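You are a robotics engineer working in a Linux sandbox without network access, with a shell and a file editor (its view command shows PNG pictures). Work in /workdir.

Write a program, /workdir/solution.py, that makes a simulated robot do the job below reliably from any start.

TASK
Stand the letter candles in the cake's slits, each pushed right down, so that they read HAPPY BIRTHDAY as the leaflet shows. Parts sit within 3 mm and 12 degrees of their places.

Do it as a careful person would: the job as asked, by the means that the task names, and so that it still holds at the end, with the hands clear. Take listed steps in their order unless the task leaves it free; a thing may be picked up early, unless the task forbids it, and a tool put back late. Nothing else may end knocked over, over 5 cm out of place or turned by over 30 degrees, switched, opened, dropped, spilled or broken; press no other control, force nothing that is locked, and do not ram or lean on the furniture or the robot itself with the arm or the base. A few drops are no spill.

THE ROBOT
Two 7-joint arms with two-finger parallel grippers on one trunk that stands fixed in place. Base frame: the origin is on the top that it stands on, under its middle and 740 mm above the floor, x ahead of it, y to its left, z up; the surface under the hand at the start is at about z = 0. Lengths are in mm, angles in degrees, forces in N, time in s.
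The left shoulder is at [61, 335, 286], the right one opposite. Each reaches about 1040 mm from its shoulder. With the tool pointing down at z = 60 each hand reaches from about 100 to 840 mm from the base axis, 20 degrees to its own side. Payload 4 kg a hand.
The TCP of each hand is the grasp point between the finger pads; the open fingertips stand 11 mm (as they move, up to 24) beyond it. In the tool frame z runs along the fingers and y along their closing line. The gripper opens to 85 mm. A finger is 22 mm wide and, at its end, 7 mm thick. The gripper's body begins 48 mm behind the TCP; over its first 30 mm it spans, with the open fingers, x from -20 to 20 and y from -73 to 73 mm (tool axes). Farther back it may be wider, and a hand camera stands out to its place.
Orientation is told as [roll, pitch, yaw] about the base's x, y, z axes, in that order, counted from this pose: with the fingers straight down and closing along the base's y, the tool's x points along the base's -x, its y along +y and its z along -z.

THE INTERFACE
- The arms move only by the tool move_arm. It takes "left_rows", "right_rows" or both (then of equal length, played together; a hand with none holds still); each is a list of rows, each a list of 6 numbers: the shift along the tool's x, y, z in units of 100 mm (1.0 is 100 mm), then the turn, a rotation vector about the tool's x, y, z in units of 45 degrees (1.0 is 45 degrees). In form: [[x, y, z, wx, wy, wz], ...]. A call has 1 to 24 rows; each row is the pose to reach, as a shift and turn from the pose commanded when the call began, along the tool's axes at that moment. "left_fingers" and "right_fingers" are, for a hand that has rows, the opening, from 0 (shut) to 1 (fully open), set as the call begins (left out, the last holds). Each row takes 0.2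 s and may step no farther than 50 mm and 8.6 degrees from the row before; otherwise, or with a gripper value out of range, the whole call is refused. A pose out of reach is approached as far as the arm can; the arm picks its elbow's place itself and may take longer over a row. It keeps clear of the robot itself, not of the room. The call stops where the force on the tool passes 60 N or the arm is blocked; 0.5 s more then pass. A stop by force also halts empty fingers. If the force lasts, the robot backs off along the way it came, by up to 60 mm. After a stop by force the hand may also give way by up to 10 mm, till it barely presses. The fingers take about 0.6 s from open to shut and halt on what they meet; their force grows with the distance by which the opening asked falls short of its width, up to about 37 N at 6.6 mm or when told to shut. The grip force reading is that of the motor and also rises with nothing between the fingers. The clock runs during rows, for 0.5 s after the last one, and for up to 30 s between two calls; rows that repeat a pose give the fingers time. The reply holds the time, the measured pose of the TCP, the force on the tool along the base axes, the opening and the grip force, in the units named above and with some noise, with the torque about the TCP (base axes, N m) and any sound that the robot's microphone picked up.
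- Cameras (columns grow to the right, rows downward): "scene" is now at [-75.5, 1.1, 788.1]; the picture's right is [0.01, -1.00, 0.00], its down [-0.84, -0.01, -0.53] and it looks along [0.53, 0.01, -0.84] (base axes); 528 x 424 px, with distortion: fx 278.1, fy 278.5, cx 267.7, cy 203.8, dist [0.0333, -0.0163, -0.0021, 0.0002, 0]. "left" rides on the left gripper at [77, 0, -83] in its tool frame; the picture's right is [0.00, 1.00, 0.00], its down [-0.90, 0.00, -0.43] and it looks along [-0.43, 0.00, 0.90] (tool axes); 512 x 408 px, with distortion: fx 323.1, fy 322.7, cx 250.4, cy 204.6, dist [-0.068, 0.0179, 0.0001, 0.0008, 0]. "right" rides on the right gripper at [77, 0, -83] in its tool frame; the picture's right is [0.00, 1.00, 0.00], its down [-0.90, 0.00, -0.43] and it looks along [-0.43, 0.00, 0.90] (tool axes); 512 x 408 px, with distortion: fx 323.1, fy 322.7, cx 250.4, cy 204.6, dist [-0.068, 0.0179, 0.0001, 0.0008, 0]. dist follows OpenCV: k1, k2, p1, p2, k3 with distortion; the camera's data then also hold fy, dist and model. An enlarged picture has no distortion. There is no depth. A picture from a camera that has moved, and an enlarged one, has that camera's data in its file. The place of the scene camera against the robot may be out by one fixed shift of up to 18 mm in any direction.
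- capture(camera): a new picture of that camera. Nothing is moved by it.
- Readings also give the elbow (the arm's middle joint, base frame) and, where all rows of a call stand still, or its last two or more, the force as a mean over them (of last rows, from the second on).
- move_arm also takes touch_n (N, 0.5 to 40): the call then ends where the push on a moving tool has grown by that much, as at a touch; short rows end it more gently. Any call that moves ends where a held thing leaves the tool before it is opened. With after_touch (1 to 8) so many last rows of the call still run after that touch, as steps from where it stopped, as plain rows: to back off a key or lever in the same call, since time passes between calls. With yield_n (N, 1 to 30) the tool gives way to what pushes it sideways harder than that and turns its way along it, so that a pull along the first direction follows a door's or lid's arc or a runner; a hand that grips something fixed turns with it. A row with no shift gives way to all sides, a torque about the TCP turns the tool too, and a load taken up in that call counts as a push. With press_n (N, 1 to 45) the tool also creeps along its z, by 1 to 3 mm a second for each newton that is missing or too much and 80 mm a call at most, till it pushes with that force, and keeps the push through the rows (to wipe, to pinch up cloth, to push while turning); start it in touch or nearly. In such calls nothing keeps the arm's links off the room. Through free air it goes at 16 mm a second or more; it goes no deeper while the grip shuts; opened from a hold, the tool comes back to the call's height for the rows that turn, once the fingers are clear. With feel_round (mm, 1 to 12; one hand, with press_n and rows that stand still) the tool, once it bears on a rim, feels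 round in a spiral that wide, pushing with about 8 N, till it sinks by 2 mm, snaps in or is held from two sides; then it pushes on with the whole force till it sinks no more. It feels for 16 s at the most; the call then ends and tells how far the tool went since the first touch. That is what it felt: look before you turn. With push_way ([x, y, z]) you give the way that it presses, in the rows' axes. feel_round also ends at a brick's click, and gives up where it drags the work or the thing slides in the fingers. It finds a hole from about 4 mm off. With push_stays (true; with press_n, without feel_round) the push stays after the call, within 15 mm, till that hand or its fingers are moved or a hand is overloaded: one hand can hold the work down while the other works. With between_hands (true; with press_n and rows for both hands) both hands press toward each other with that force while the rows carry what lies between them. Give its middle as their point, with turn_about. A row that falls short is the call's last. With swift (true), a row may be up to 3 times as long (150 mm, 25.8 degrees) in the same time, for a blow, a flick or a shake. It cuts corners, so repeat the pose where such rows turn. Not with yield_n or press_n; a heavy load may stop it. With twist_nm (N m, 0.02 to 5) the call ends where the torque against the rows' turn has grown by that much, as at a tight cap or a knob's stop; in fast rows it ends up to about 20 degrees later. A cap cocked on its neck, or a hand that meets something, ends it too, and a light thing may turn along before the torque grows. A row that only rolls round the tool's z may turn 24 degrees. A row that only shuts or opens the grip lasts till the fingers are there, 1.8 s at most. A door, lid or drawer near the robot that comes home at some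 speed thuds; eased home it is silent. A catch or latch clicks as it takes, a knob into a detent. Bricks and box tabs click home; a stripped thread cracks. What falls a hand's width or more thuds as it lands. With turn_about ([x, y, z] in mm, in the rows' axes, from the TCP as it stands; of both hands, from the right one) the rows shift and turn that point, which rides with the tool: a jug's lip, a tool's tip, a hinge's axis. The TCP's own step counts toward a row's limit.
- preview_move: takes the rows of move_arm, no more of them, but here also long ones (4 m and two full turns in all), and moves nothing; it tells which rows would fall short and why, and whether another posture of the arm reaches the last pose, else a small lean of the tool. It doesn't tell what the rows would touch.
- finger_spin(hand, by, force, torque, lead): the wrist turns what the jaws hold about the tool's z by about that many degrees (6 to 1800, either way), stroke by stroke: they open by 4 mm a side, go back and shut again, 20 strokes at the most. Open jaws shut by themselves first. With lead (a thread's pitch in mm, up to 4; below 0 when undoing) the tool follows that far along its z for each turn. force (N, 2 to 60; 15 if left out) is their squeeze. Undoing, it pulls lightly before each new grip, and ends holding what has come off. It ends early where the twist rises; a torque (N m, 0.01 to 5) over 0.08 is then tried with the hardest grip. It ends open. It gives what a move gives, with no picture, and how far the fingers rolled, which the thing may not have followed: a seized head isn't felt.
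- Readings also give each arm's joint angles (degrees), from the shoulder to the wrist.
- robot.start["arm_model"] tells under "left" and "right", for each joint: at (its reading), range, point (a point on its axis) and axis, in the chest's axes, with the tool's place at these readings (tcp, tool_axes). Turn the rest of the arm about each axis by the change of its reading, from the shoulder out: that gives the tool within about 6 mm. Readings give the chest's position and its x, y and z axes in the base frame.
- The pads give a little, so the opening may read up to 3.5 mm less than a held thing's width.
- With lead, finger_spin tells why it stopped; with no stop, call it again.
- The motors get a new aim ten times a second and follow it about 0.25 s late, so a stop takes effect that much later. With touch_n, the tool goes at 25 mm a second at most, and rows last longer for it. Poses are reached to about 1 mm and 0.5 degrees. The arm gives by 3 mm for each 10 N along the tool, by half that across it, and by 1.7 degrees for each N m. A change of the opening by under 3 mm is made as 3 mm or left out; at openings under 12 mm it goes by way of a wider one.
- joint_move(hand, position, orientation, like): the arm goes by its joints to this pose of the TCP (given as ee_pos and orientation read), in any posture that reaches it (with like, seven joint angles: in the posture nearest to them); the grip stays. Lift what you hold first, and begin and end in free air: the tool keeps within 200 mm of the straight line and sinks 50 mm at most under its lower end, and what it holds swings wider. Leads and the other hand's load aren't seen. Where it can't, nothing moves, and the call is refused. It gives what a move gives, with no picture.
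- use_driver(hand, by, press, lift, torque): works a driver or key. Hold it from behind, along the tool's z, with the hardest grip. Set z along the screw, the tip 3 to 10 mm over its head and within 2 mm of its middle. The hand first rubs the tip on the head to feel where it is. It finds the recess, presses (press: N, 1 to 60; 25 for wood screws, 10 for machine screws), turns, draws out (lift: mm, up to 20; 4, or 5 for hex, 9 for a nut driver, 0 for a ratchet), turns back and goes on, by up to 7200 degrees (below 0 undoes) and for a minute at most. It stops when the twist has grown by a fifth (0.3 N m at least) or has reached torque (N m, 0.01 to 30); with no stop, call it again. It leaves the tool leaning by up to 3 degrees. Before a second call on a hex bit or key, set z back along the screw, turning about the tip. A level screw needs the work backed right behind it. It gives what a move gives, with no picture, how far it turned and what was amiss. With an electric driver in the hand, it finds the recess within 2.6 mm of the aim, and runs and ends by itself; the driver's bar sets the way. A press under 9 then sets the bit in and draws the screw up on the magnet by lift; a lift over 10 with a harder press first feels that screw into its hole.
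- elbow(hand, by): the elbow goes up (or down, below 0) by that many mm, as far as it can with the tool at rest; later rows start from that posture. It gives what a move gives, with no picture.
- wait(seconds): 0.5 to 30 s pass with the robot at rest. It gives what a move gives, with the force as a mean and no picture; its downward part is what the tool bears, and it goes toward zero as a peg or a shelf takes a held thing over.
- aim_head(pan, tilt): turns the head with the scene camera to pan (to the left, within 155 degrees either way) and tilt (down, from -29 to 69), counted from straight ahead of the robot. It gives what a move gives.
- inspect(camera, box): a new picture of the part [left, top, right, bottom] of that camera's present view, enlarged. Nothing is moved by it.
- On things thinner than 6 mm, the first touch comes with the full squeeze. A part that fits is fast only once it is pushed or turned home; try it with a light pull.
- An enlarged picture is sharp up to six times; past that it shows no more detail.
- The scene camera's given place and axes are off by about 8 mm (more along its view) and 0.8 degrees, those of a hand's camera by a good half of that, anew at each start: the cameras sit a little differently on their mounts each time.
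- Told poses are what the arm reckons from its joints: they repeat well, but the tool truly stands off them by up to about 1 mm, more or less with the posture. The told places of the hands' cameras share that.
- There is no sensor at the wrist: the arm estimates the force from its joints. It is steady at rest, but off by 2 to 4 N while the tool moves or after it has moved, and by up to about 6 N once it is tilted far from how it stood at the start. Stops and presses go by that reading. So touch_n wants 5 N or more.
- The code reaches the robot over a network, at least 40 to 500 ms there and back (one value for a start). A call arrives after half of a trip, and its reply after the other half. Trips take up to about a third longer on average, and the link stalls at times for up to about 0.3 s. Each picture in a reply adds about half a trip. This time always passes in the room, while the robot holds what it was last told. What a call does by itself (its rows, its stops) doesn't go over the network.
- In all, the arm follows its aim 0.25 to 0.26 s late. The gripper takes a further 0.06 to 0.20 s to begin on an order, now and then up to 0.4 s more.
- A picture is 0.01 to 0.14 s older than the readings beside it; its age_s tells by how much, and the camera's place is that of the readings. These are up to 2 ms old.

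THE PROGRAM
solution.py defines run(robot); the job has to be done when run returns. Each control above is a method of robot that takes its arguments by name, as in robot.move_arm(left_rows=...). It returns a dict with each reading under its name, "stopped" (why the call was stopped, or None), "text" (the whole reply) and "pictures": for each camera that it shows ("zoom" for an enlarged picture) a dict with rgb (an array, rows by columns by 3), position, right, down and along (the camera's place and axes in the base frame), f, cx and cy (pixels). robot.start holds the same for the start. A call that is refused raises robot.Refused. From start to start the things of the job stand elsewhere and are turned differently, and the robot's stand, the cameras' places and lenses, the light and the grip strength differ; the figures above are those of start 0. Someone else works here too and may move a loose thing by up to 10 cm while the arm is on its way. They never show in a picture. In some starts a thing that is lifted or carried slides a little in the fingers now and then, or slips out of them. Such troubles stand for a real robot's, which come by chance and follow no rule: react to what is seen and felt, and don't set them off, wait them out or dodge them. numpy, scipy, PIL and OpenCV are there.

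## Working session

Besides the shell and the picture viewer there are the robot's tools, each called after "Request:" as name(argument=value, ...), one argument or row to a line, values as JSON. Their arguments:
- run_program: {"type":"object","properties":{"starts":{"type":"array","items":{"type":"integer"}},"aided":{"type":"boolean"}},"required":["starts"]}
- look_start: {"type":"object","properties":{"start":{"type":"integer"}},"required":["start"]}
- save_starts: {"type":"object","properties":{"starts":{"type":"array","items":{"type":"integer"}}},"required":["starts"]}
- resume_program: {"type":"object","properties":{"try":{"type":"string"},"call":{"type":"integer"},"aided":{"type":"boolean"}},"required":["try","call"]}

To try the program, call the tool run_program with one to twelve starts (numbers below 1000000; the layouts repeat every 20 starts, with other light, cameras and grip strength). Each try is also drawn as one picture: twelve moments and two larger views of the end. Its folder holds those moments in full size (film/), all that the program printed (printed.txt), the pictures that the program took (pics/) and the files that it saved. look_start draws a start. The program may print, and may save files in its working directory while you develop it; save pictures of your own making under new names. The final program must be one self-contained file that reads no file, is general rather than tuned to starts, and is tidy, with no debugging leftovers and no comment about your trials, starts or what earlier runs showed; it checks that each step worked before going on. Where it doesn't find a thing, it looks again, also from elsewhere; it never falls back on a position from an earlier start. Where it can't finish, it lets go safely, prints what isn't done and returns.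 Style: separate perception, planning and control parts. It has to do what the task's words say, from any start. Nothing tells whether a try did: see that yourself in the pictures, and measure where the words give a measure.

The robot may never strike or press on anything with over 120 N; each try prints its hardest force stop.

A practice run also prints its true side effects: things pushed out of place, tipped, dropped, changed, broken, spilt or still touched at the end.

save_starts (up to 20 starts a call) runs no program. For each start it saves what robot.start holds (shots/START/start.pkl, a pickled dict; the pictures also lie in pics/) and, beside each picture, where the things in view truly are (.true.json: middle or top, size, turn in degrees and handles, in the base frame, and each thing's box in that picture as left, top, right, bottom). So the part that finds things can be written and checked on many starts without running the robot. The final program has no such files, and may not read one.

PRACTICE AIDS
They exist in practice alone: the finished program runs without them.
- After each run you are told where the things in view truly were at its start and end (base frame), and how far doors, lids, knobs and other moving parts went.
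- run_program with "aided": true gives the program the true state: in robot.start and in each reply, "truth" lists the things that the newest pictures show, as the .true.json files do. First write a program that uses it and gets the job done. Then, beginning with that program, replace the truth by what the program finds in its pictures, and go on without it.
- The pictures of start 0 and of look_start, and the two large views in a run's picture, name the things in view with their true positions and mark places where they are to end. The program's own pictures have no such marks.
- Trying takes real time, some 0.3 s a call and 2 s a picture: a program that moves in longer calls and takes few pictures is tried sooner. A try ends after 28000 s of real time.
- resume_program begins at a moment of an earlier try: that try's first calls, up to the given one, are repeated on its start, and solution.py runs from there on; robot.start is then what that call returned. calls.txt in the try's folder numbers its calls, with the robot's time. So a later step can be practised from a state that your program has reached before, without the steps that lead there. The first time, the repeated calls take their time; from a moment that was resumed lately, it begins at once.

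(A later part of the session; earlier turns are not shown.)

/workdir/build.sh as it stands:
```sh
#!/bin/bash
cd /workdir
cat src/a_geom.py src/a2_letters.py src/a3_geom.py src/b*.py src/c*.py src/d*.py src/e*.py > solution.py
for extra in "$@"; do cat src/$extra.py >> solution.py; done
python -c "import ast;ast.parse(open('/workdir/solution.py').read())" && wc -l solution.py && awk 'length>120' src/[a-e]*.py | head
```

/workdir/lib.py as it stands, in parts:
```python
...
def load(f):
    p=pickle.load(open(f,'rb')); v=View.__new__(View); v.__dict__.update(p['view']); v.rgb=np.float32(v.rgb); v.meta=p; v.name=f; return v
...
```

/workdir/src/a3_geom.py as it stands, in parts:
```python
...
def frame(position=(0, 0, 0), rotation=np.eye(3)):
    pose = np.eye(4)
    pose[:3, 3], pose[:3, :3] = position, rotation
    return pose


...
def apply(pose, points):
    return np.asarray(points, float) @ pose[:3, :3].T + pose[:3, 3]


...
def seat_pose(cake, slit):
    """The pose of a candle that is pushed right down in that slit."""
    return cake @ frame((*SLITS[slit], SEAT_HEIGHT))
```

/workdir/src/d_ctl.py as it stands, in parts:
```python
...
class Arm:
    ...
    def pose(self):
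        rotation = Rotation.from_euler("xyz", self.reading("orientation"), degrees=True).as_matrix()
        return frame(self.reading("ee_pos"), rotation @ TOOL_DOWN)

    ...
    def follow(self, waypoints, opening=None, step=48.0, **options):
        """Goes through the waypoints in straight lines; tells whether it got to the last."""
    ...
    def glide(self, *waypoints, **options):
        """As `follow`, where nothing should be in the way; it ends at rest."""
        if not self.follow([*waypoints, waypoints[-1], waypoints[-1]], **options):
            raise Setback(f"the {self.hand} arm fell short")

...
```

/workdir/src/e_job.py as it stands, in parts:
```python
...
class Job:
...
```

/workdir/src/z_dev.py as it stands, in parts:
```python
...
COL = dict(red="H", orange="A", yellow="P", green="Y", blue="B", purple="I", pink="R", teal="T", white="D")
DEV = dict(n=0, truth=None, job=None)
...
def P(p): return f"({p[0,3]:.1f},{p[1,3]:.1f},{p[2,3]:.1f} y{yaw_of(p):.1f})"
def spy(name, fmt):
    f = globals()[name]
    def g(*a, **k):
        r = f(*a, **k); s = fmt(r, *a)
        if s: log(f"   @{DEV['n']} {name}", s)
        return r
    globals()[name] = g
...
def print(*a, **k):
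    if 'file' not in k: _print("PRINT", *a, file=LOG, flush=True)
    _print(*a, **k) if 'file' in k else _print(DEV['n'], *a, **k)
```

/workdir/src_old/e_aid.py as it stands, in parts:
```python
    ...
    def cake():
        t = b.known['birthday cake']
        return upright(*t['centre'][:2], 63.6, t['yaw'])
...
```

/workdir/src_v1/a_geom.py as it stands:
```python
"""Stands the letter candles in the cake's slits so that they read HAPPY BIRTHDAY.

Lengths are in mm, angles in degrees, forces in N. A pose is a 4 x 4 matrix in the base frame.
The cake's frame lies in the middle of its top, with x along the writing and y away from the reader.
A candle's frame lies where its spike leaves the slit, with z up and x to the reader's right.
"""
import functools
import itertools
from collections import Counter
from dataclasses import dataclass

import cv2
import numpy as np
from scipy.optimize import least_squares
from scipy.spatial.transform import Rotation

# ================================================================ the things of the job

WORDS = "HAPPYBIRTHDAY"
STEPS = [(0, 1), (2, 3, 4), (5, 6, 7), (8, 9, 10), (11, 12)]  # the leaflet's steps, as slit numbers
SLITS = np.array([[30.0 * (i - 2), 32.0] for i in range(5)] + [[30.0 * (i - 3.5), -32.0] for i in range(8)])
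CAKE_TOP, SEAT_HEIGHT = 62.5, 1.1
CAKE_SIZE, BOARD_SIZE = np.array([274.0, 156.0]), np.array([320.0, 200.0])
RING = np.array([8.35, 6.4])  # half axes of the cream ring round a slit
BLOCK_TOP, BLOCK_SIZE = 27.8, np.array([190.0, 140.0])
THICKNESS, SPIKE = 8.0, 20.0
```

```bash
cd /workdir && cat src/b3_candle.py src/b4_edges.py src/b5_find.py src/b6_fallen.py src/z_dev.py src/z_drop.py src/z_exam.py lib.py; ls runs
```

```text
# ================================================================ perception: the candles

@functools.cache
def prism(letter):
    """Corners of a letter's two faces, and the corner numbers of its faces and of its sides."""
    loops = OUTLINES[letter]
    flat = np.concatenate(loops)
    corners = np.concatenate([np.insert(flat, 1, y, axis=1) for y in (-THICKNESS / 2, THICKNESS / 2)])
    face = np.split(np.arange(len(flat)), np.cumsum([len(loop) for loop in loops])[:-1])
    edges = np.concatenate([np.c_[loop, np.roll(loop, 1)] for loop in face])
    return corners, [face, [loop + len(flat) for loop in face]], np.c_[edges, edges[:, ::-1] + len(flat)]


def silhouette(pixels, letter, shape):
    _, faces, sides = prism(letter)
    pixels = np.round(16 * np.clip(pixels, -4000, 4000)).astype(np.int32)
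    mask = np.zeros(shape, np.uint8)
    for face in faces:
        cv2.fillPoly(mask, [pixels[loop] for loop in face], 1, shift=4)
    for side in pixels[sides]:
        cv2.fillConvexPoly(mask, side, 1, shift=4)
    return mask


def wax(rgb, letter):
    """How surely each pixel is that letter's wax. Grey is a weak sign of white wax: the table has it too."""
    sure = membership(rgb, COLOURS[letter])
    if letter == "D":
        bright, bluish = rgb.max(-1) - 135, rgb[..., 2] / (rgb[..., 0] + 1) - 1
        sure *= np.clip(0.62 + bright / 50, 0.62, 1) * np.clip(1 - 12 * bluish, 0.6, 1)
    return sure


class Patch:
    """The surroundings of one candle in a view, at three pixels to the millimetre."""

    def __init__(self, view, letter, pose, radius):
        self.view, self.letter = view, letter
        middle = apply(pose, (0, 0, 16))
        self.scale = 3 / view.scale(middle)
        size = 6 * radius
        self.corner = view.project(middle) - size / 2 / self.scale
        warp = np.c_[np.eye(2), -self.corner] * self.scale
        smooth = cv2.GaussianBlur(view.rgb, (0, 0), max(0.5, 0.6 / self.scale))
        self.wax = wax(cv2.warpAffine(smooth, warp, (size, size)), letter)
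        self.evidence = np.float32(2 * self.wax - 1)

    def mask(self, pose):
        pixels = self.view.project(apply(pose, prism(self.letter)[0]))
        return silhouette((pixels - self.corner) * self.scale, self.letter, self.wax.shape)

    def fill(self, pose):
        """How well wax fills the outline, from -1 to 1."""
        return cv2.mean(self.evidence, self.mask(pose))[0]

    def score(self, pose):
        mask = self.mask(pose)
        return cv2.mean(self.evidence, mask)[0] * cv2.countNonZero(mask)

    def overlap(self, pose):
        """Shared area over joint area, of the outline and of the wax close to it."""
        mask = self.mask(pose)
        near = cv2.dilate(mask, np.ones((19, 19), np.uint8)) * np.clip(self.evidence * 3, 0, 1) ** 4
        return float(np.sum(mask * (self.wax > 0.5)) / max(np.sum(np.maximum(mask, near)), 1))


def climb(score, pose, moves, steps=(2, 1, 0.5, 0.25)):
    """Pattern search from a pose along the given twists (in its own axes) and their pairs."""
    moves = np.array(moves, float)
    pairs = [a + sign * b for a, b in itertools.combinations(moves, 2) for sign in (1, -1)]
    best = score(pose)
    for step in steps:
        tries = [twist(sign * step * move) for move in [*moves, *pairs] for sign in (1, -1)]
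        for _ in range(12):
            before = best
            for change in tries:
                value = score(pose @ change)
                if value > best:
                    best, pose = value, pose @ change
            if best == before:
                break
    return best, pose


@functools.cache
def wire(letter):
    """Points along all edges of a letter, with the edges' directions."""
    corners, _, sides = prism(letter)
    points, directions = [], []
    for a, b in corners[np.r_[sides[:, :2], sides[:, 2:], sides[:, ::3]]]:
        count = max(1, round(np.linalg.norm(b - a) / 1.3))
        points += [a + (b - a) * (k + 1) / (count + 1) for k in range(count)]
        directions += [(b - a) / np.linalg.norm(b - a)] * count
    return np.array(points), np.array(directions)


@functools.cache
def solid(letter):
    """Where the letter's face has wax: ten cells to the millimetre, from x = -20 and z = -5."""
    cells = np.zeros((400, 400), np.uint8)
    cv2.fillPoly(cells, [np.int32(np.round(10 * (np.array(loop) + (20, 5)))) for loop in OUTLINES[letter]], 1)
    return cv2.erode(cells, np.ones((3, 3), np.uint8)) > 0


def in_wax(letter, points):
    cells = np.int32(np.clip(10 * (points[..., ::2] + (20, 5)), 0, 399))
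    return solid(letter)[cells[..., 1], cells[..., 0]] & (np.abs(points[..., 1]) < THICKNESS / 2 - 0.1)


class Edges:
    """Scores poses close to a given one by the contrast along the letter's visible edges."""

    def __init__(self, view, letter, pose):
        points, directions = wire(letter)
        rays = apply(inverse(pose), view.pose[:3, 3]) - points
        rays /= np.linalg.norm(rays, axis=1)[:, None]
        keep = ~np.any(in_wax(letter, points[:, None] + rays[:, None] * np.arange(0.5, 36, 0.5)[:, None]), 1)
        self.view, self.points = view, points[keep]
        along = view.project(apply(pose, self.points + directions[keep])) - view.project(apply(pose, self.points))
        self.weights = np.linalg.norm(along, axis=1) + 1e-6
        self.normals = along[:, ::-1] * (1, -1) / self.weights[:, None]
        self.weights /= self.weights.sum()
        scale = view.scale(pose[:3, 3])
        shade = cv2.GaussianBlur(np.log(view.rgb + 20), (0, 0), max(0.7, 0.3 * scale))
        self.slopes = [cv2.Sobel(shade, cv2.CV_32F, *order, scale=scale / 8) for order in ((1, 0), (0, 1))]

    def score(self, pose):
        points = apply(pose, self.points)[None]
        x, y = (self.view.sample(slope, points)[0] for slope in self.slopes)
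        contrast = np.linalg.norm(x * self.normals[:, :1] + y * self.normals[:, 1:], axis=1)
        return float(self.weights @ (contrast / (contrast + 0.4)))


def cross_edges(view, pose):
    """The contrast of the edges that run across a held letter's side."""
    scale = view.scale(pose[:3, 3])
    shade = cv2.GaussianBlur(np.log(view.rgb + 20), (0, 0), sigmaX=1.2 * scale, sigmaY=0.3 * scale)
    contrast = np.linalg.norm(cv2.Sobel(shade, cv2.CV_32F, 0, 1, scale=scale / 8), axis=2)
    return contrast / (contrast + 0.5)


def measure_slide(letter, before, after):
    """How far a held candle slid across the line of sight between two (view, expected pose) pairs."""
    middle = np.array([0, 0, 16.0])
    eye = apply(inverse(before[1]), before[0].pose[:3, 3]) * (1, 0, 1)
    sight = (middle - eye) / np.linalg.norm(middle - eye)
    across, rays = np.cross(sight, (0, 1, 0)), prism(letter)[0] - eye
    extent = rays @ across / (rays @ sight) * np.linalg.norm(middle - eye)
    places, shifts = np.arange(extent.min() - 1, extent.max() + 1, 0.15), np.arange(-7, 7.1, 0.2)
    profiles = [view.sample(cross_edges(view, pose), apply(pose, middle + np.add.outer(by, places)[..., None] * across))
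                for (view, pose), by in ((before, [0]), (after, shifts))]
    first, others = (profile - profile.mean(1, keepdims=True) for profile in profiles)
    likeness = others @ first[0] / (np.linalg.norm(others, axis=1) * np.linalg.norm(first) + 1e-6)
    best = np.argmax(likeness - 0.03 * np.abs(shifts))
    return across * shifts[best] * (likeness[best] > 0.55)


def finger_offset(view, tool):
    """Where along the tool's y a hand's camera sees the middle between its shut fingers."""
    step, reach = 0.05, 40
    pads = plane_grid(tool @ frame((11, 0, 9), turn("y", 90)), 16, 28, step)[:, ::10]
    profile = cv2.GaussianBlur(np.log(view.sample(view.rgb, pads) + 10).mean(1)[None], (0, 0), 3)[0]
    contrast = np.linalg.norm(np.gradient(profile, axis=0), axis=1)
    contrast /= contrast + 0.01
    windows = np.lib.stride_tricks.sliding_window_view(contrast, len(contrast) - 2 * reach)
    return step * (np.argmax(np.sum(windows * windows[:, ::-1], 1)) - reach)


# ================================================================ perception: finding the candles

ON_A_TOP = [(1, 0, 0, 0, 0, 0), (0, 1, 0, 0, 0, 0), (0, 0, 0, 0, 0, 4)]


@dataclass(eq=False)
class Candle:
    letter: str
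    pose: np.ndarray
    quality: float


def fit_standing(view, candle, span):
    """A standing candle fitted anew within `span` of where it should be: by its outline, then by its edges."""
    patch = Patch(view, candle.letter, candle.pose, 24 + span)
    shifts = np.arange(-span, span + 1, 3)
    start = max((candle.pose @ frame((x, y, 0)) for x in shifts for y in shifts), key=patch.score)
    rough = climb(patch.score, start, ON_A_TOP)[1]
    edges = Edges(view, candle.letter, rough)
    fits = [climb(edges.score, rough @ frame((x, 0, 0)), ON_A_TOP, (0.5, 0.25, 0.12)) for x in (0, -1.5, 1.5, -3, 3)]
    return Candle(candle.letter, max(fits, key=lambda fit: fit[0])[1], patch.overlap(rough))


def fit_in_slit(view, letter, seat):
    """That letter fitted to a slit, at whatever height it may stand in it."""
    patch = Patch(view, letter, raised(seat, 6), 34)
    pose = raised(seat, max(range(-2, 19), key=lambda height: patch.fill(raised(seat, height)) - 0.01 * abs(height)))
    if patch.overlap(pose) > 0.3:
        pose = max((raised(pose, by) for by in np.arange(-3, 3.1, 0.25)), key=Edges(view, letter, pose).score)
    return Candle(letter, pose, patch.overlap(pose))


def read_slit(view, cake, slit):
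    """The candle that stands in a slit, or None."""
    for letter in dict.fromkeys(WORDS[slit] + WORDS):
        candle = fit_in_slit(view, letter, seat_pose(cake, slit))
        if candle.quality > (0.55 if letter == WORDS[slit] else 0.7):
            return candle
    return None


def wax_spots(view, letter, height):
    """Places, at that height, of the candle-sized spots of a letter's colour."""
    sure = wax(cv2.GaussianBlur(view.rgb, (0, 0), 0.8), letter)
    spots = cv2.morphologyEx(np.uint8(sure > 0.7), cv2.MORPH_CLOSE, np.ones((3, 3), np.uint8))
    _, _, stats, middles = cv2.connectedComponentsWithStats(spots)
    for (_, _, width, tall, area), pixel in zip(stats[1:], middles[1:]):
        place = view.locate(pixel, height)
        size = 1 / view.scale(place)
        if 40 < area * size ** 2 < 1000 and max(width, tall) * size < 55:
            yield place


def find_blocks(view, cake):
    """The two wooden blocks: wood-coloured rectangles of the right size with other colours round them."""
    step = 4.0
    wood = membership(cv2.GaussianBlur(view.rgb, (0, 0), 0.7), WOOD)
    template = np.float32(within(np.eye(4), BLOCK_SIZE + 6, plane_grid(np.eye(4), *(BLOCK_SIZE + 70), step)))

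    def likeness(grid):
        top = view.sample(wood, grid) * ~within(cake, BOARD_SIZE, grid) + view.sample(view.rgb[..., 1], grid) / 25500
        scores = cv2.matchTemplate(np.float32(top), template, cv2.TM_CCOEFF_NORMED)
        return np.pad(scores, [(side // 2,) for side in template.shape])
    blocks = []
    for pose in sweep(BLOCK_TOP, step, likeness):
        if all(gap(pose, block)[0] > 130 for block in blocks):
            blocks.append(pose)
    return blocks[:2]


def distinct(candles):
    """Of candles that claim the same place, the one that fits best."""
    kept = []
    for candle in sorted(candles, key=lambda candle: -candle.quality):
        if all(gap(candle.pose, other.pose)[0] > 22 for other in kept):
            kept.append(candle)
    return kept


def find_standing(view, block):
    """The candles that stand in a block. A letter that hardly shows which way it faces follows its neighbours."""
    found = []
    for letter in COLOURS:
        for place in wax_spots(view, letter, BLOCK_TOP + 20):
            if within(block, BLOCK_SIZE - 10, place):
                guesses = [upright(*place[:2], BLOCK_TOP, yaw_of(block) + way) for way in (0, 180)]
                patch = Patch(view, letter, guesses[0], 32)
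                (front, facing), (back, averted) = (climb(patch.score, guess, ON_A_TOP[:2]) for guess in guesses)
                quality = patch.overlap(facing if front > back else averted)
                lead = (front - back) / max(front, back, 1) * (letter in "PBRD")
                if quality > 0.5 and view.sees(apply(facing, prism(letter)[0])).all():
                    found.append((letter, facing, averted, quality, lead))
    custom = 0.1 * np.sign(0.03 + sum(fit[-1] for fit in found))
    return distinct([Candle(letter, facing if lead + custom > 0 else averted, quality)
                     for letter, facing, averted, quality, lead in found])


# ================================================================ perception: a fallen candle

ANY_WAY = np.diag([1, 1, 1, 4, 4, 4])
ALONG_SPIKE = np.array([[(0, 0, z) for z in np.linspace(-2, 2 - SPIKE, 17)]])


def wax_middle(views, letter, place):
    """The point near a place at which all views show the most of that letter's wax."""
    grid = place + np.mgrid[-30:31:2, -30:31:2, -40:41:2].reshape(3, 31 * 31, -1).transpose(1, 2, 0)
    shares = [view.sample(cv2.GaussianBlur(wax(view.rgb, letter) ** 3, (0, 0), 7 * view.scale(place)), grid)
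              for view in views]
    return grid.reshape(-1, 3)[np.argmax(np.prod(shares, 0))]


def pale_streaks(view, place):
    """How much each pixel looks like a white spike: colourless, and lighter than what lies to either side."""
    scale = view.scale(place)
    pale = cv2.GaussianBlur(view.rgb.min(-1), (0, 0), 0.4 * scale)
    lead = cv2.morphologyEx(pale, cv2.MORPH_TOPHAT, np.ones((int(9 * scale),) * 2, np.uint8)) / (pale + 20)
    colourless = np.clip((view.rgb.min(-1) / (view.rgb.max(-1) + 1) - 0.7) / 0.12, 0, 1)
    return cv2.GaussianBlur(np.clip(lead / 0.25, 0, 1) * colourless, (0, 0), 1.2 * scale)


def fit_fallen(views, letter, place):
    """A candle that lies any way up near a place, fitted to views from several sides."""
    middle, foot = wax_middle(views, letter, place), frame((0, 0, -16))
    patches = [Patch(view, letter, frame(middle) @ foot, 32) for view in views]
    streaks = [pale_streaks(view, middle) for view in views]

    def score(centre):
        spike = apply(centre @ foot, ALONG_SPIKE)
        return sum(patch.score(centre @ foot) + 1200 * patch.view.sample(streak, spike).mean()
                   for patch, streak in zip(patches, streaks))
    guesses = sorted((frame(middle, way) for way in Rotation.random(2000, 0).as_matrix()), key=score, reverse=True)
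    rough = max((climb(score, guess, ANY_WAY, (2,)) for guess in guesses[:10]), key=lambda fit: fit[0])[1]
    flips = [rough @ frame(rotation=turn(axis, 180)) for axis in "xyz"]
    centre = max((climb(score, guess, ANY_WAY) for guess in [rough, *flips]), key=lambda fit: fit[0])[1]
    edges = [Edges(view, letter, centre @ foot) for view in views]
    centre = climb(lambda pose: sum(edge.score(pose @ foot) for edge in edges) + score(pose) / 12000,
                   centre, ANY_WAY, (1, 0.5, 0.25))[1]
    return Candle(letter, centre @ foot, float(np.median([patch.overlap(centre @ foot) for patch in patches])))


def fallen_spots(view, letter, cake):
    """Where a view shows that letter's colour on the cake or round it, short of the leaflets behind."""
    back = max(FRONT_X, cake[0, 3] + np.abs(cake[0, :2]) @ BOARD_SIZE / 2) + 15
    on_top = [place for place in wax_spots(view, letter, CAKE_TOP + 8) if within(cake, CAKE_SIZE, place)]
    beside = [place for place in wax_spots(view, letter, 18) if not within(cake, CAKE_SIZE, place)]
    return [place for place in on_top + beside if 120 < place[0] < back]


# ---- DEV ONLY
import pickle, time
np.set_printoptions(precision=1, suppress=True, linewidth=200)
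LOG = open("log.txt", "w")
def log(*a): print(*a, file=LOG, flush=True)
COL = dict(red="H", orange="A", yellow="P", green="Y", blue="B", purple="I", pink="R", teal="T", white="D")
DEV = dict(n=0, truth=None, job=None)
_call = Body.call
def call(self, name, **a):
    DEV['n'] += 1
    r = _call(self, name, **a)
    if r.get('truth'): DEV['truth'] = r['truth']
    if 'time' not in r and r.get('stopped'): print('REFUSED', name, r['stopped'], a)
    elif name in ('move_arm', 'joint_move'):
        h = a.get("hand") or ("left" if "left_rows" in a else "right")
        extra = [l for l in r['text'].split('\n') if l and not l.startswith(('left', 'right', 'chest', 'head', 'time'))]
        log(f"{DEV['n']} {name} {h} t={r['time']} {r[h+'_ee_pos']} {r[h+'_orientation']} J{np.round(r[h+'_joint angles']).astype(int).tolist()} F{r[h+'_contact_force']} g={r[h+'_finger_gap']} {(r['stopped'] or '')[:110]}", *[e[:100] for e in extra if not e.startswith('stopped')])
    return r
Body.call = call
def _shot(f, tag):
    def g(self, camera, *a):
        v = f(self, camera, *a)
        d = dict(v.__dict__); d['rgb'] = np.uint8(np.clip(v.rgb, 0, 255))
        who = __import__('sys')._getframe(1).f_code.co_name
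        pickle.dump(dict(view=d, cam=camera, args=a, truth=DEV['truth'], tools={h: m.pose for h, m in self.body.arms.items()}), open(f"v{DEV['n']:03d}_{who}.pkl", 'wb'))
        return v
    return g
Eyes.look = _shot(Eyes.look, 'look'); Eyes.zoom = _shot(Eyes.zoom, 'zoom')
def P(p): return f"({p[0,3]:.1f},{p[1,3]:.1f},{p[2,3]:.1f} y{yaw_of(p):.1f})"
def spy(name, fmt):
    f = globals()[name]
    def g(*a, **k):
        r = f(*a, **k); s = fmt(r, *a)
        if s: log(f"   @{DEV['n']} {name}", s)
        return r
    globals()[name] = g
def true_in_hand(pose, letter):
    c = [t for t in DEV['truth'] or [] if 'letter' in t['name'] and COL[t['name'].split()[0]] == letter]
    if not c: return ''
    t = min(c, key=lambda t: np.linalg.norm(t['centre'] - pose[:3, 3]))
    return f"true {apply(inverse(pose), t['centre']) - (0, 0, 6.2)}"
spy('find_cake', lambda r, *a: f"{P(r[0])} {r[1]}")
spy('calibrate', lambda r, *a: f"{untwist(r[0])} {P(r[1])} {r[2]:.2f}")
spy('find_blocks', lambda r, *a: ' '.join(P(b) for b in r))
spy('find_standing', lambda r, *a: ' '.join(f"{c.letter}{c.quality:.2f}{P(c.pose)}" for c in r))
spy('fit_standing', lambda r, v, c, s: f"{r.letter} q={r.quality:.2f} {P(r.pose)} moved {untwist(inverse(c.pose) @ r.pose)[[0, 1, 5]]}")
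spy('read_slit', lambda r, v, c, k: r and f"{k} {__import__('sys')._getframe(2).f_code.co_name} {r.letter} q={r.quality:.2f} h={r.pose[2,3] - 63.6:.1f}")
spy('measure_slide', lambda r, L, a, b: f"{L} {r} {true_in_hand(b[1], L)}")
spy('plan_move', lambda r, *a: r and f"===== {r.slit} {r.candle.letter} {r.hand} side {np.sign(r.grip[0,0]):.0f} lean {np.degrees(np.arcsin(r.grip[2,0])) * -1:.0f}")
_who = lambda: __import__('sys')._getframe(3).f_code.co_name
spy('refine_cake', lambda r, v, c, *a: _who() == 'deliver' and f"{P(r[0])} moved {untwist(inverse(c) @ r[0])[[0, 1, 5]]} {r[1]}")
spy('fit_in_slit', lambda r, v, L, s: _who() == 'deliver' and f"{L} q={r.quality:.2f} h={r.pose[2,3] - 63.6:.1f}")
_lower = Job.lower_into
def lower(self, arm, seat):
    n = DEV['n']; r = _lower(self, arm, seat); e = untwist(inverse(seat) @ arm.pose @ inverse(self.load.grip)); log("   lowered to", e, 'fingers', np.round(np.median(self.finger_offsets[arm.hand]), 2), np.round(self.finger_offsets[arm.hand][-1], 2))
    if DEV['n'] - n > 5: print("dev: insertion took", DEV['n'] - n, "calls", e[:3])
    return r
Job.lower_into = lower
_print = print
def print(*a, **k):
    if 'file' not in k: _print("PRINT", *a, file=LOG, flush=True)
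    _print(*a, **k) if 'file' in k else _print(DEV['n'], *a, **k)


def run(robot):
    job = Job(robot); job.calibrate(); job.survey()
    rng = np.random.default_rng(int(abs(job.cake[0, 3]) * 100))
    for k in range(9):
        slits = list(job.slits)
        move = plan_move(job.cake, [c if c else (None if i == [0, 1, 2, 4, 5, 6, 7, 8, 10][k] else 1) for i, c in enumerate(slits)], job.stock, job.body.active, job.failures)
        job.pick(move)
        arm = job.body.arms[move.hand]
        a, b = move.candle.pose[:3, 3], seat_pose(job.cake, move.slit)[:3, 3]
        t = rng.uniform(0.15, 1.0)
        p = a + (b - a) * t + np.r_[rng.uniform(-60, 60, 2), 0]
        arm.glide(frame((*p[:2], arm.aim[2, 3]), arm.aim[:3, :3]))
        arm.open(26); job.load = None
    job.body.park()
    job.eyes.look("scene")
    truth = [t for t in DEV['truth'] if 'letter' in t['name']]
    pickle.dump(dict(cake=job.cake, stock=[(c.letter, c.pose) for c in job.stock], mounts=job.eyes.mounts, gains=job.eyes.gains, first=job.eyes.first, first_tools=job.eyes.first_tools, n=DEV['n'], fingers=job.finger_offsets), open('state.pkl', 'wb'))
    lying = [t for t in truth if all(np.linalg.norm(np.array(t['centre'][:2]) - c.pose[:2, 3]) > 4 for c in job.stock)]
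    def far(t): return job.eyes.zoom("scene", np.array(t['centre'], float), 60)
    def side(place, h): return job.eyes.zoom(h, place, 60)
    for t in sorted(lying, key=lambda t: t['centre'][1]):
        place = np.array(t['centre'], float) + rng.uniform(-10, 10, 3)
        x, y, z = place
        if not (120 < x < 500 and abs(y) < 560 and z > -20): continue
        h, poses = plan_views_round(place)
        arm = job.body.use(h)
        try:
            for pose in poses:
                arm.travel(pose); arm.glide(pose); side(place, h)
        except Setback as s: print(s)
    job.body.park()


_finish = Job.finish
def finish(self):
    for slit in range(13):
        try:
            c = self.examine(slit)
            print("dev: examine", slit, c and (c.letter, round(c.quality, 2), round(c.pose[2, 3] - 63.6, 1)))
        except Setback as s: print("dev: examine", slit, s)
    _finish(self)
Job.finish = finish
import glob,pickle,sys
src=''.join(open(f).read() for f in ['/workdir/src/a_geom.py','/workdir/src/a2_letters.py','/workdir/src/a3_geom.py']+sorted(glob.glob('/workdir/src/b*.py'))+sorted(glob.glob('/workdir/src/c*.py')))
exec(compile(src,'src','exec'))
from mont import mont
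np.set_printoptions(precision=2,suppress=True,linewidth=170)
def shots(d,pat='*'): 
    out=[]
    for f in sorted(glob.glob(f'{d}/shot*_{pat}.pkl')):
        p=pickle.load(open(f,'rb')); p['n']=int(f.split('shot')[-1][:3]); out.append(p)
    return out
def tool(p,h=None):
    h=h or p['cam']; return frame(p['read'][h+'_ee_pos'],Rotation.from_euler('xyz',p['read'][h+'_orientation'],degrees=True).as_matrix()@TOOL_DOWN)
COL = dict(red='H', orange='A', yellow='P', green='Y', blue='B', purple='I', pink='R', teal='T', white='D')
def tcake(p,z=62.5):
    t=[t for t in p['truth'] if t['name']=='birthday cake']
    return upright(*t[0]['centre'][:2],z,t[0]['yaw']) if t else None
def bgr(a): return np.clip(a,0,255).astype(np.uint8)[:,:,::-1].copy()
RUNS=sorted(glob.glob('/workdir/runs/008_*')+glob.glob('/workdir/runs/009_*'),key=lambda d:int(d.split('start')[-1]))
CAL=pickle.load(open('/workdir/my/CAL.pkl','rb'))
def tcandles(p): return [(COL[t['name'].split()[0]],upright(*t['centre'][:2],t['centre'][2]-6.2,t['yaw'])) for t in p['truth'] if 'letter' in t['name'] and t.get('tilt',90)<5]
import os
GAIN=pickle.load(open('/workdir/my/GAIN.pkl','rb')) if os.path.exists('/workdir/my/GAIN.pkl') else {}
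def view(d,p): return View(p,CAL[d][p['cam']],GAIN[d][p['cam']])
def load(f):
    p=pickle.load(open(f,'rb')); v=View.__new__(View); v.__dict__.update(p['view']); v.rgb=np.float32(v.rgb); v.meta=p; v.name=f; return v
def views(d,pat='*'): return [load(f) for f in sorted(glob.glob(f'{d}/v*_{pat}.pkl'))]
002_start1
003_start0
004_start0
005_start0
006_start0
006_start15
007_start1
008_start2
008_start3
008_start4
008_start5
008_start6
008_start7
009_start28
009_start29
009_start30
009_start31
009_start32
009_start33
009_start34
009_start36
010_start28
010_start3
011_start1
011_start3
011_start36
011_start5
012_start108
012_start109
012_start110
012_start111
012_start112
012_start113
012_start114
012_start117
013_start200
013_start201
013_start202
013_start203
013_start215
013_start216
013_start218
013_start219
014_start201
014_start203
014_start219
015_start0
015_start1
015_start2
016_start13
016_start4
016_start6
016_start9
```

```bash
cd /workdir && cat > src/z_lose.py <<'EOF'


_deliver = Job.deliver
def deliver(self):
    DEV['k'] = DEV.get('k', 0) + 1
    rng = DEV.setdefault('rng', np.random.default_rng(int(abs(self.cake[0, 3]))))
    which = DEV.setdefault('which', sorted(rng.choice(np.arange(1, 15, 2), 3, replace=False)))
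    if DEV['k'] in which:
        move = self.load.move; arm = self.body.arms[move.hand]
        a, b = move.candle.pose[:3, 3], seat_pose(self.cake, move.slit)[:3, 3]
        p = a + (b - a) * rng.uniform(0.1, 0.9)
        arm.glide(frame((*p[:2], arm.aim[2, 3]), arm.aim[:3, :3]))
        print("dev: letting go of", move.candle.letter, p)
        arm.follow([arm.aim], 26); arm.follow([arm.aim], 0)
    _deliver(self)
Job.deliver = deliver
def tl(letter):
    return [(t['centre'], t.get('tilt'), t.get('yaw')) for t in DEV['truth'] or [] if 'letter' in t['name'] and COL[t['name'].split()[0]] == letter]
spy('fallen_spots', lambda r, v, L, c: f"{L} {np.array(r).round().tolist()} true {tl(L)}")
spy('fit_fallen', lambda r, v, L, p: f"{L} q={r.quality:.2f} centre {apply(r.pose, (0, 0, 6.2))} up {r.pose[:3, 2]} true {tl(L)}")
spy('plan_spike_grip', lambda r, c: f"{r[0]} {P(r[1])}")
EOF
./build.sh z_dev z_lose
```

```text
1412 solution.py
```

Request:
run_program(
  starts=[0],
  aided=true,
)

```text
start 0: the program ran to its end; ended at 969 s after 536 calls; force stops 0; side effects: none; picture: runs/017_start0/film.png
truly, at the start (base frame, mm): birthday cake middle [407.0, -11.0, 34.0], turned -85.0 degrees; red letter candle middle [387.0, 341.0, 34.0], turned -92.0 degrees; yellow letter candle middle [386.0, 297.0, 34.0], turned -92.0 degrees; pink letter candle middle [384.0, 253.0, 34.0], turned -92.0 degrees; green letter candle middle [383.0, 209.0, 34.0], turned -92.0 degrees; red letter candle middle [307.0, 343.0, 34.0], turned -92.0 degrees; blue letter candle middle [306.0, 299.0, 34.0], turned -92.0 degrees; orange letter candle middle [304.0, 256.0, 34.0], turned -92.0 degrees; yellow letter candle middle [393.0, -268.0, 34.0], turned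 -102.0 degrees; white letter candle middle [384.0, -312.0, 34.0], turned -102.0 degrees; purple letter candle middle [375.0, -355.0, 34.0], turned -102.0 degrees; orange letter candle middle [366.0, -398.0, 34.0], turned -102.0 degrees; teal letter candle middle [315.0, -252.0, 34.0], turned -102.0 degrees; green letter candle middle [306.0, -295.0, 34.0], turned -102.0 degrees; candle leaflet middle [637.0, 207.0, 133.0], turned -90.0 degrees; beech candle block middle [345.0, 276.0, 14.0], turned -92.0 degrees
truly, at the end (base frame, mm): birthday cake middle [407.0, -11.0, 33.0], turned -85.0 degrees; red letter candle middle [433.0, 52.0, 67.0], turned -85.0 degrees; yellow letter candle middle [423.0, 108.0, 71.0], turned -179.0 degrees; pink letter candle middle [390.0, 252.0, 34.0], turned -87.0 degrees; green letter candle middle [389.0, 209.0, 34.0], turned -91.0 degrees; red letter candle middle [311.0, 342.0, 34.0], turned -91.0 degrees; blue letter candle middle [311.0, 298.0, 34.0], turned -91.0 degrees; orange letter candle middle [310.0, 254.0, 34.0], turned -91.0 degrees; yellow letter candle middle [439.0, -8.0, 67.0], turned -85.0 degrees; white letter candle middle [383.0, -86.0, 72.0], turned -35.0 degrees; purple letter candle middle [368.0, 61.0, 67.0], turned -84.0 degrees; orange letter candle middle [436.0, 22.0, 67.0], turned -85.0 degrees; teal letter candle middle [312.0, -252.0, 34.0], turned -102.0 degrees; green letter candle middle [444.0, -68.0, 67.0], turned -85.0 degrees; red tea towel middle [367.0, 496.0, 23.0], its own corners [[250.0, 566.0, 35.0], [275.0, 414.0, 53.0], [469.0, 424.0, 39.0], [486.0, 561.0, 16.0]], 21% lying open; teal t-shirt middle [429.0, -655.0, 35.0], its own corners (two of the hem, then the upper outer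 ends) [[510.0, -659.0, 2.0], [434.0, -678.0, 1.0], [413.0, -556.0, 1.0], [490.0, -728.0, 3.0]], the middle of its top edge [337.0, -602.0, 2.0], 17% lying open
111 dev: letting go of P [395.1 242.8  34.2]
113 Looking again: the candle is not in the fingers.
134 Looking again: the fingers can't get at the fallen P.
156 Looking again: the fingers can't get at the fallen P.
204 Looking again: the fingers can't get at the fallen P.
287 Looking again: the fingers didn't shut on the candle as they should.
325 dev: insertion took 15 calls [-4.8 -0.1 23.3]
325 Looking again: the P didn't enter its slit.
338 Looking again: the slit for the P is not where it was.
376 Looking again: the slit for the P is not where it was.
388 Looking again: the slit for the P is not where it was.
453 Looking again: the slit for the P is not where it was.
462 dev: letting go of P [417.3 107.   47. ]
464 Looking again: the candle is not in the fingers.
531 dev: letting go of D [ 378.4 -114.4   55.8]
533 Looking again: the candle is not in the fingers.
536 Not done: P (slit 4), B (slit 6), R (slit 8), T (slit 9), H (slit 10), D (slit 11), A (slit 12), Y (slit 13).
```

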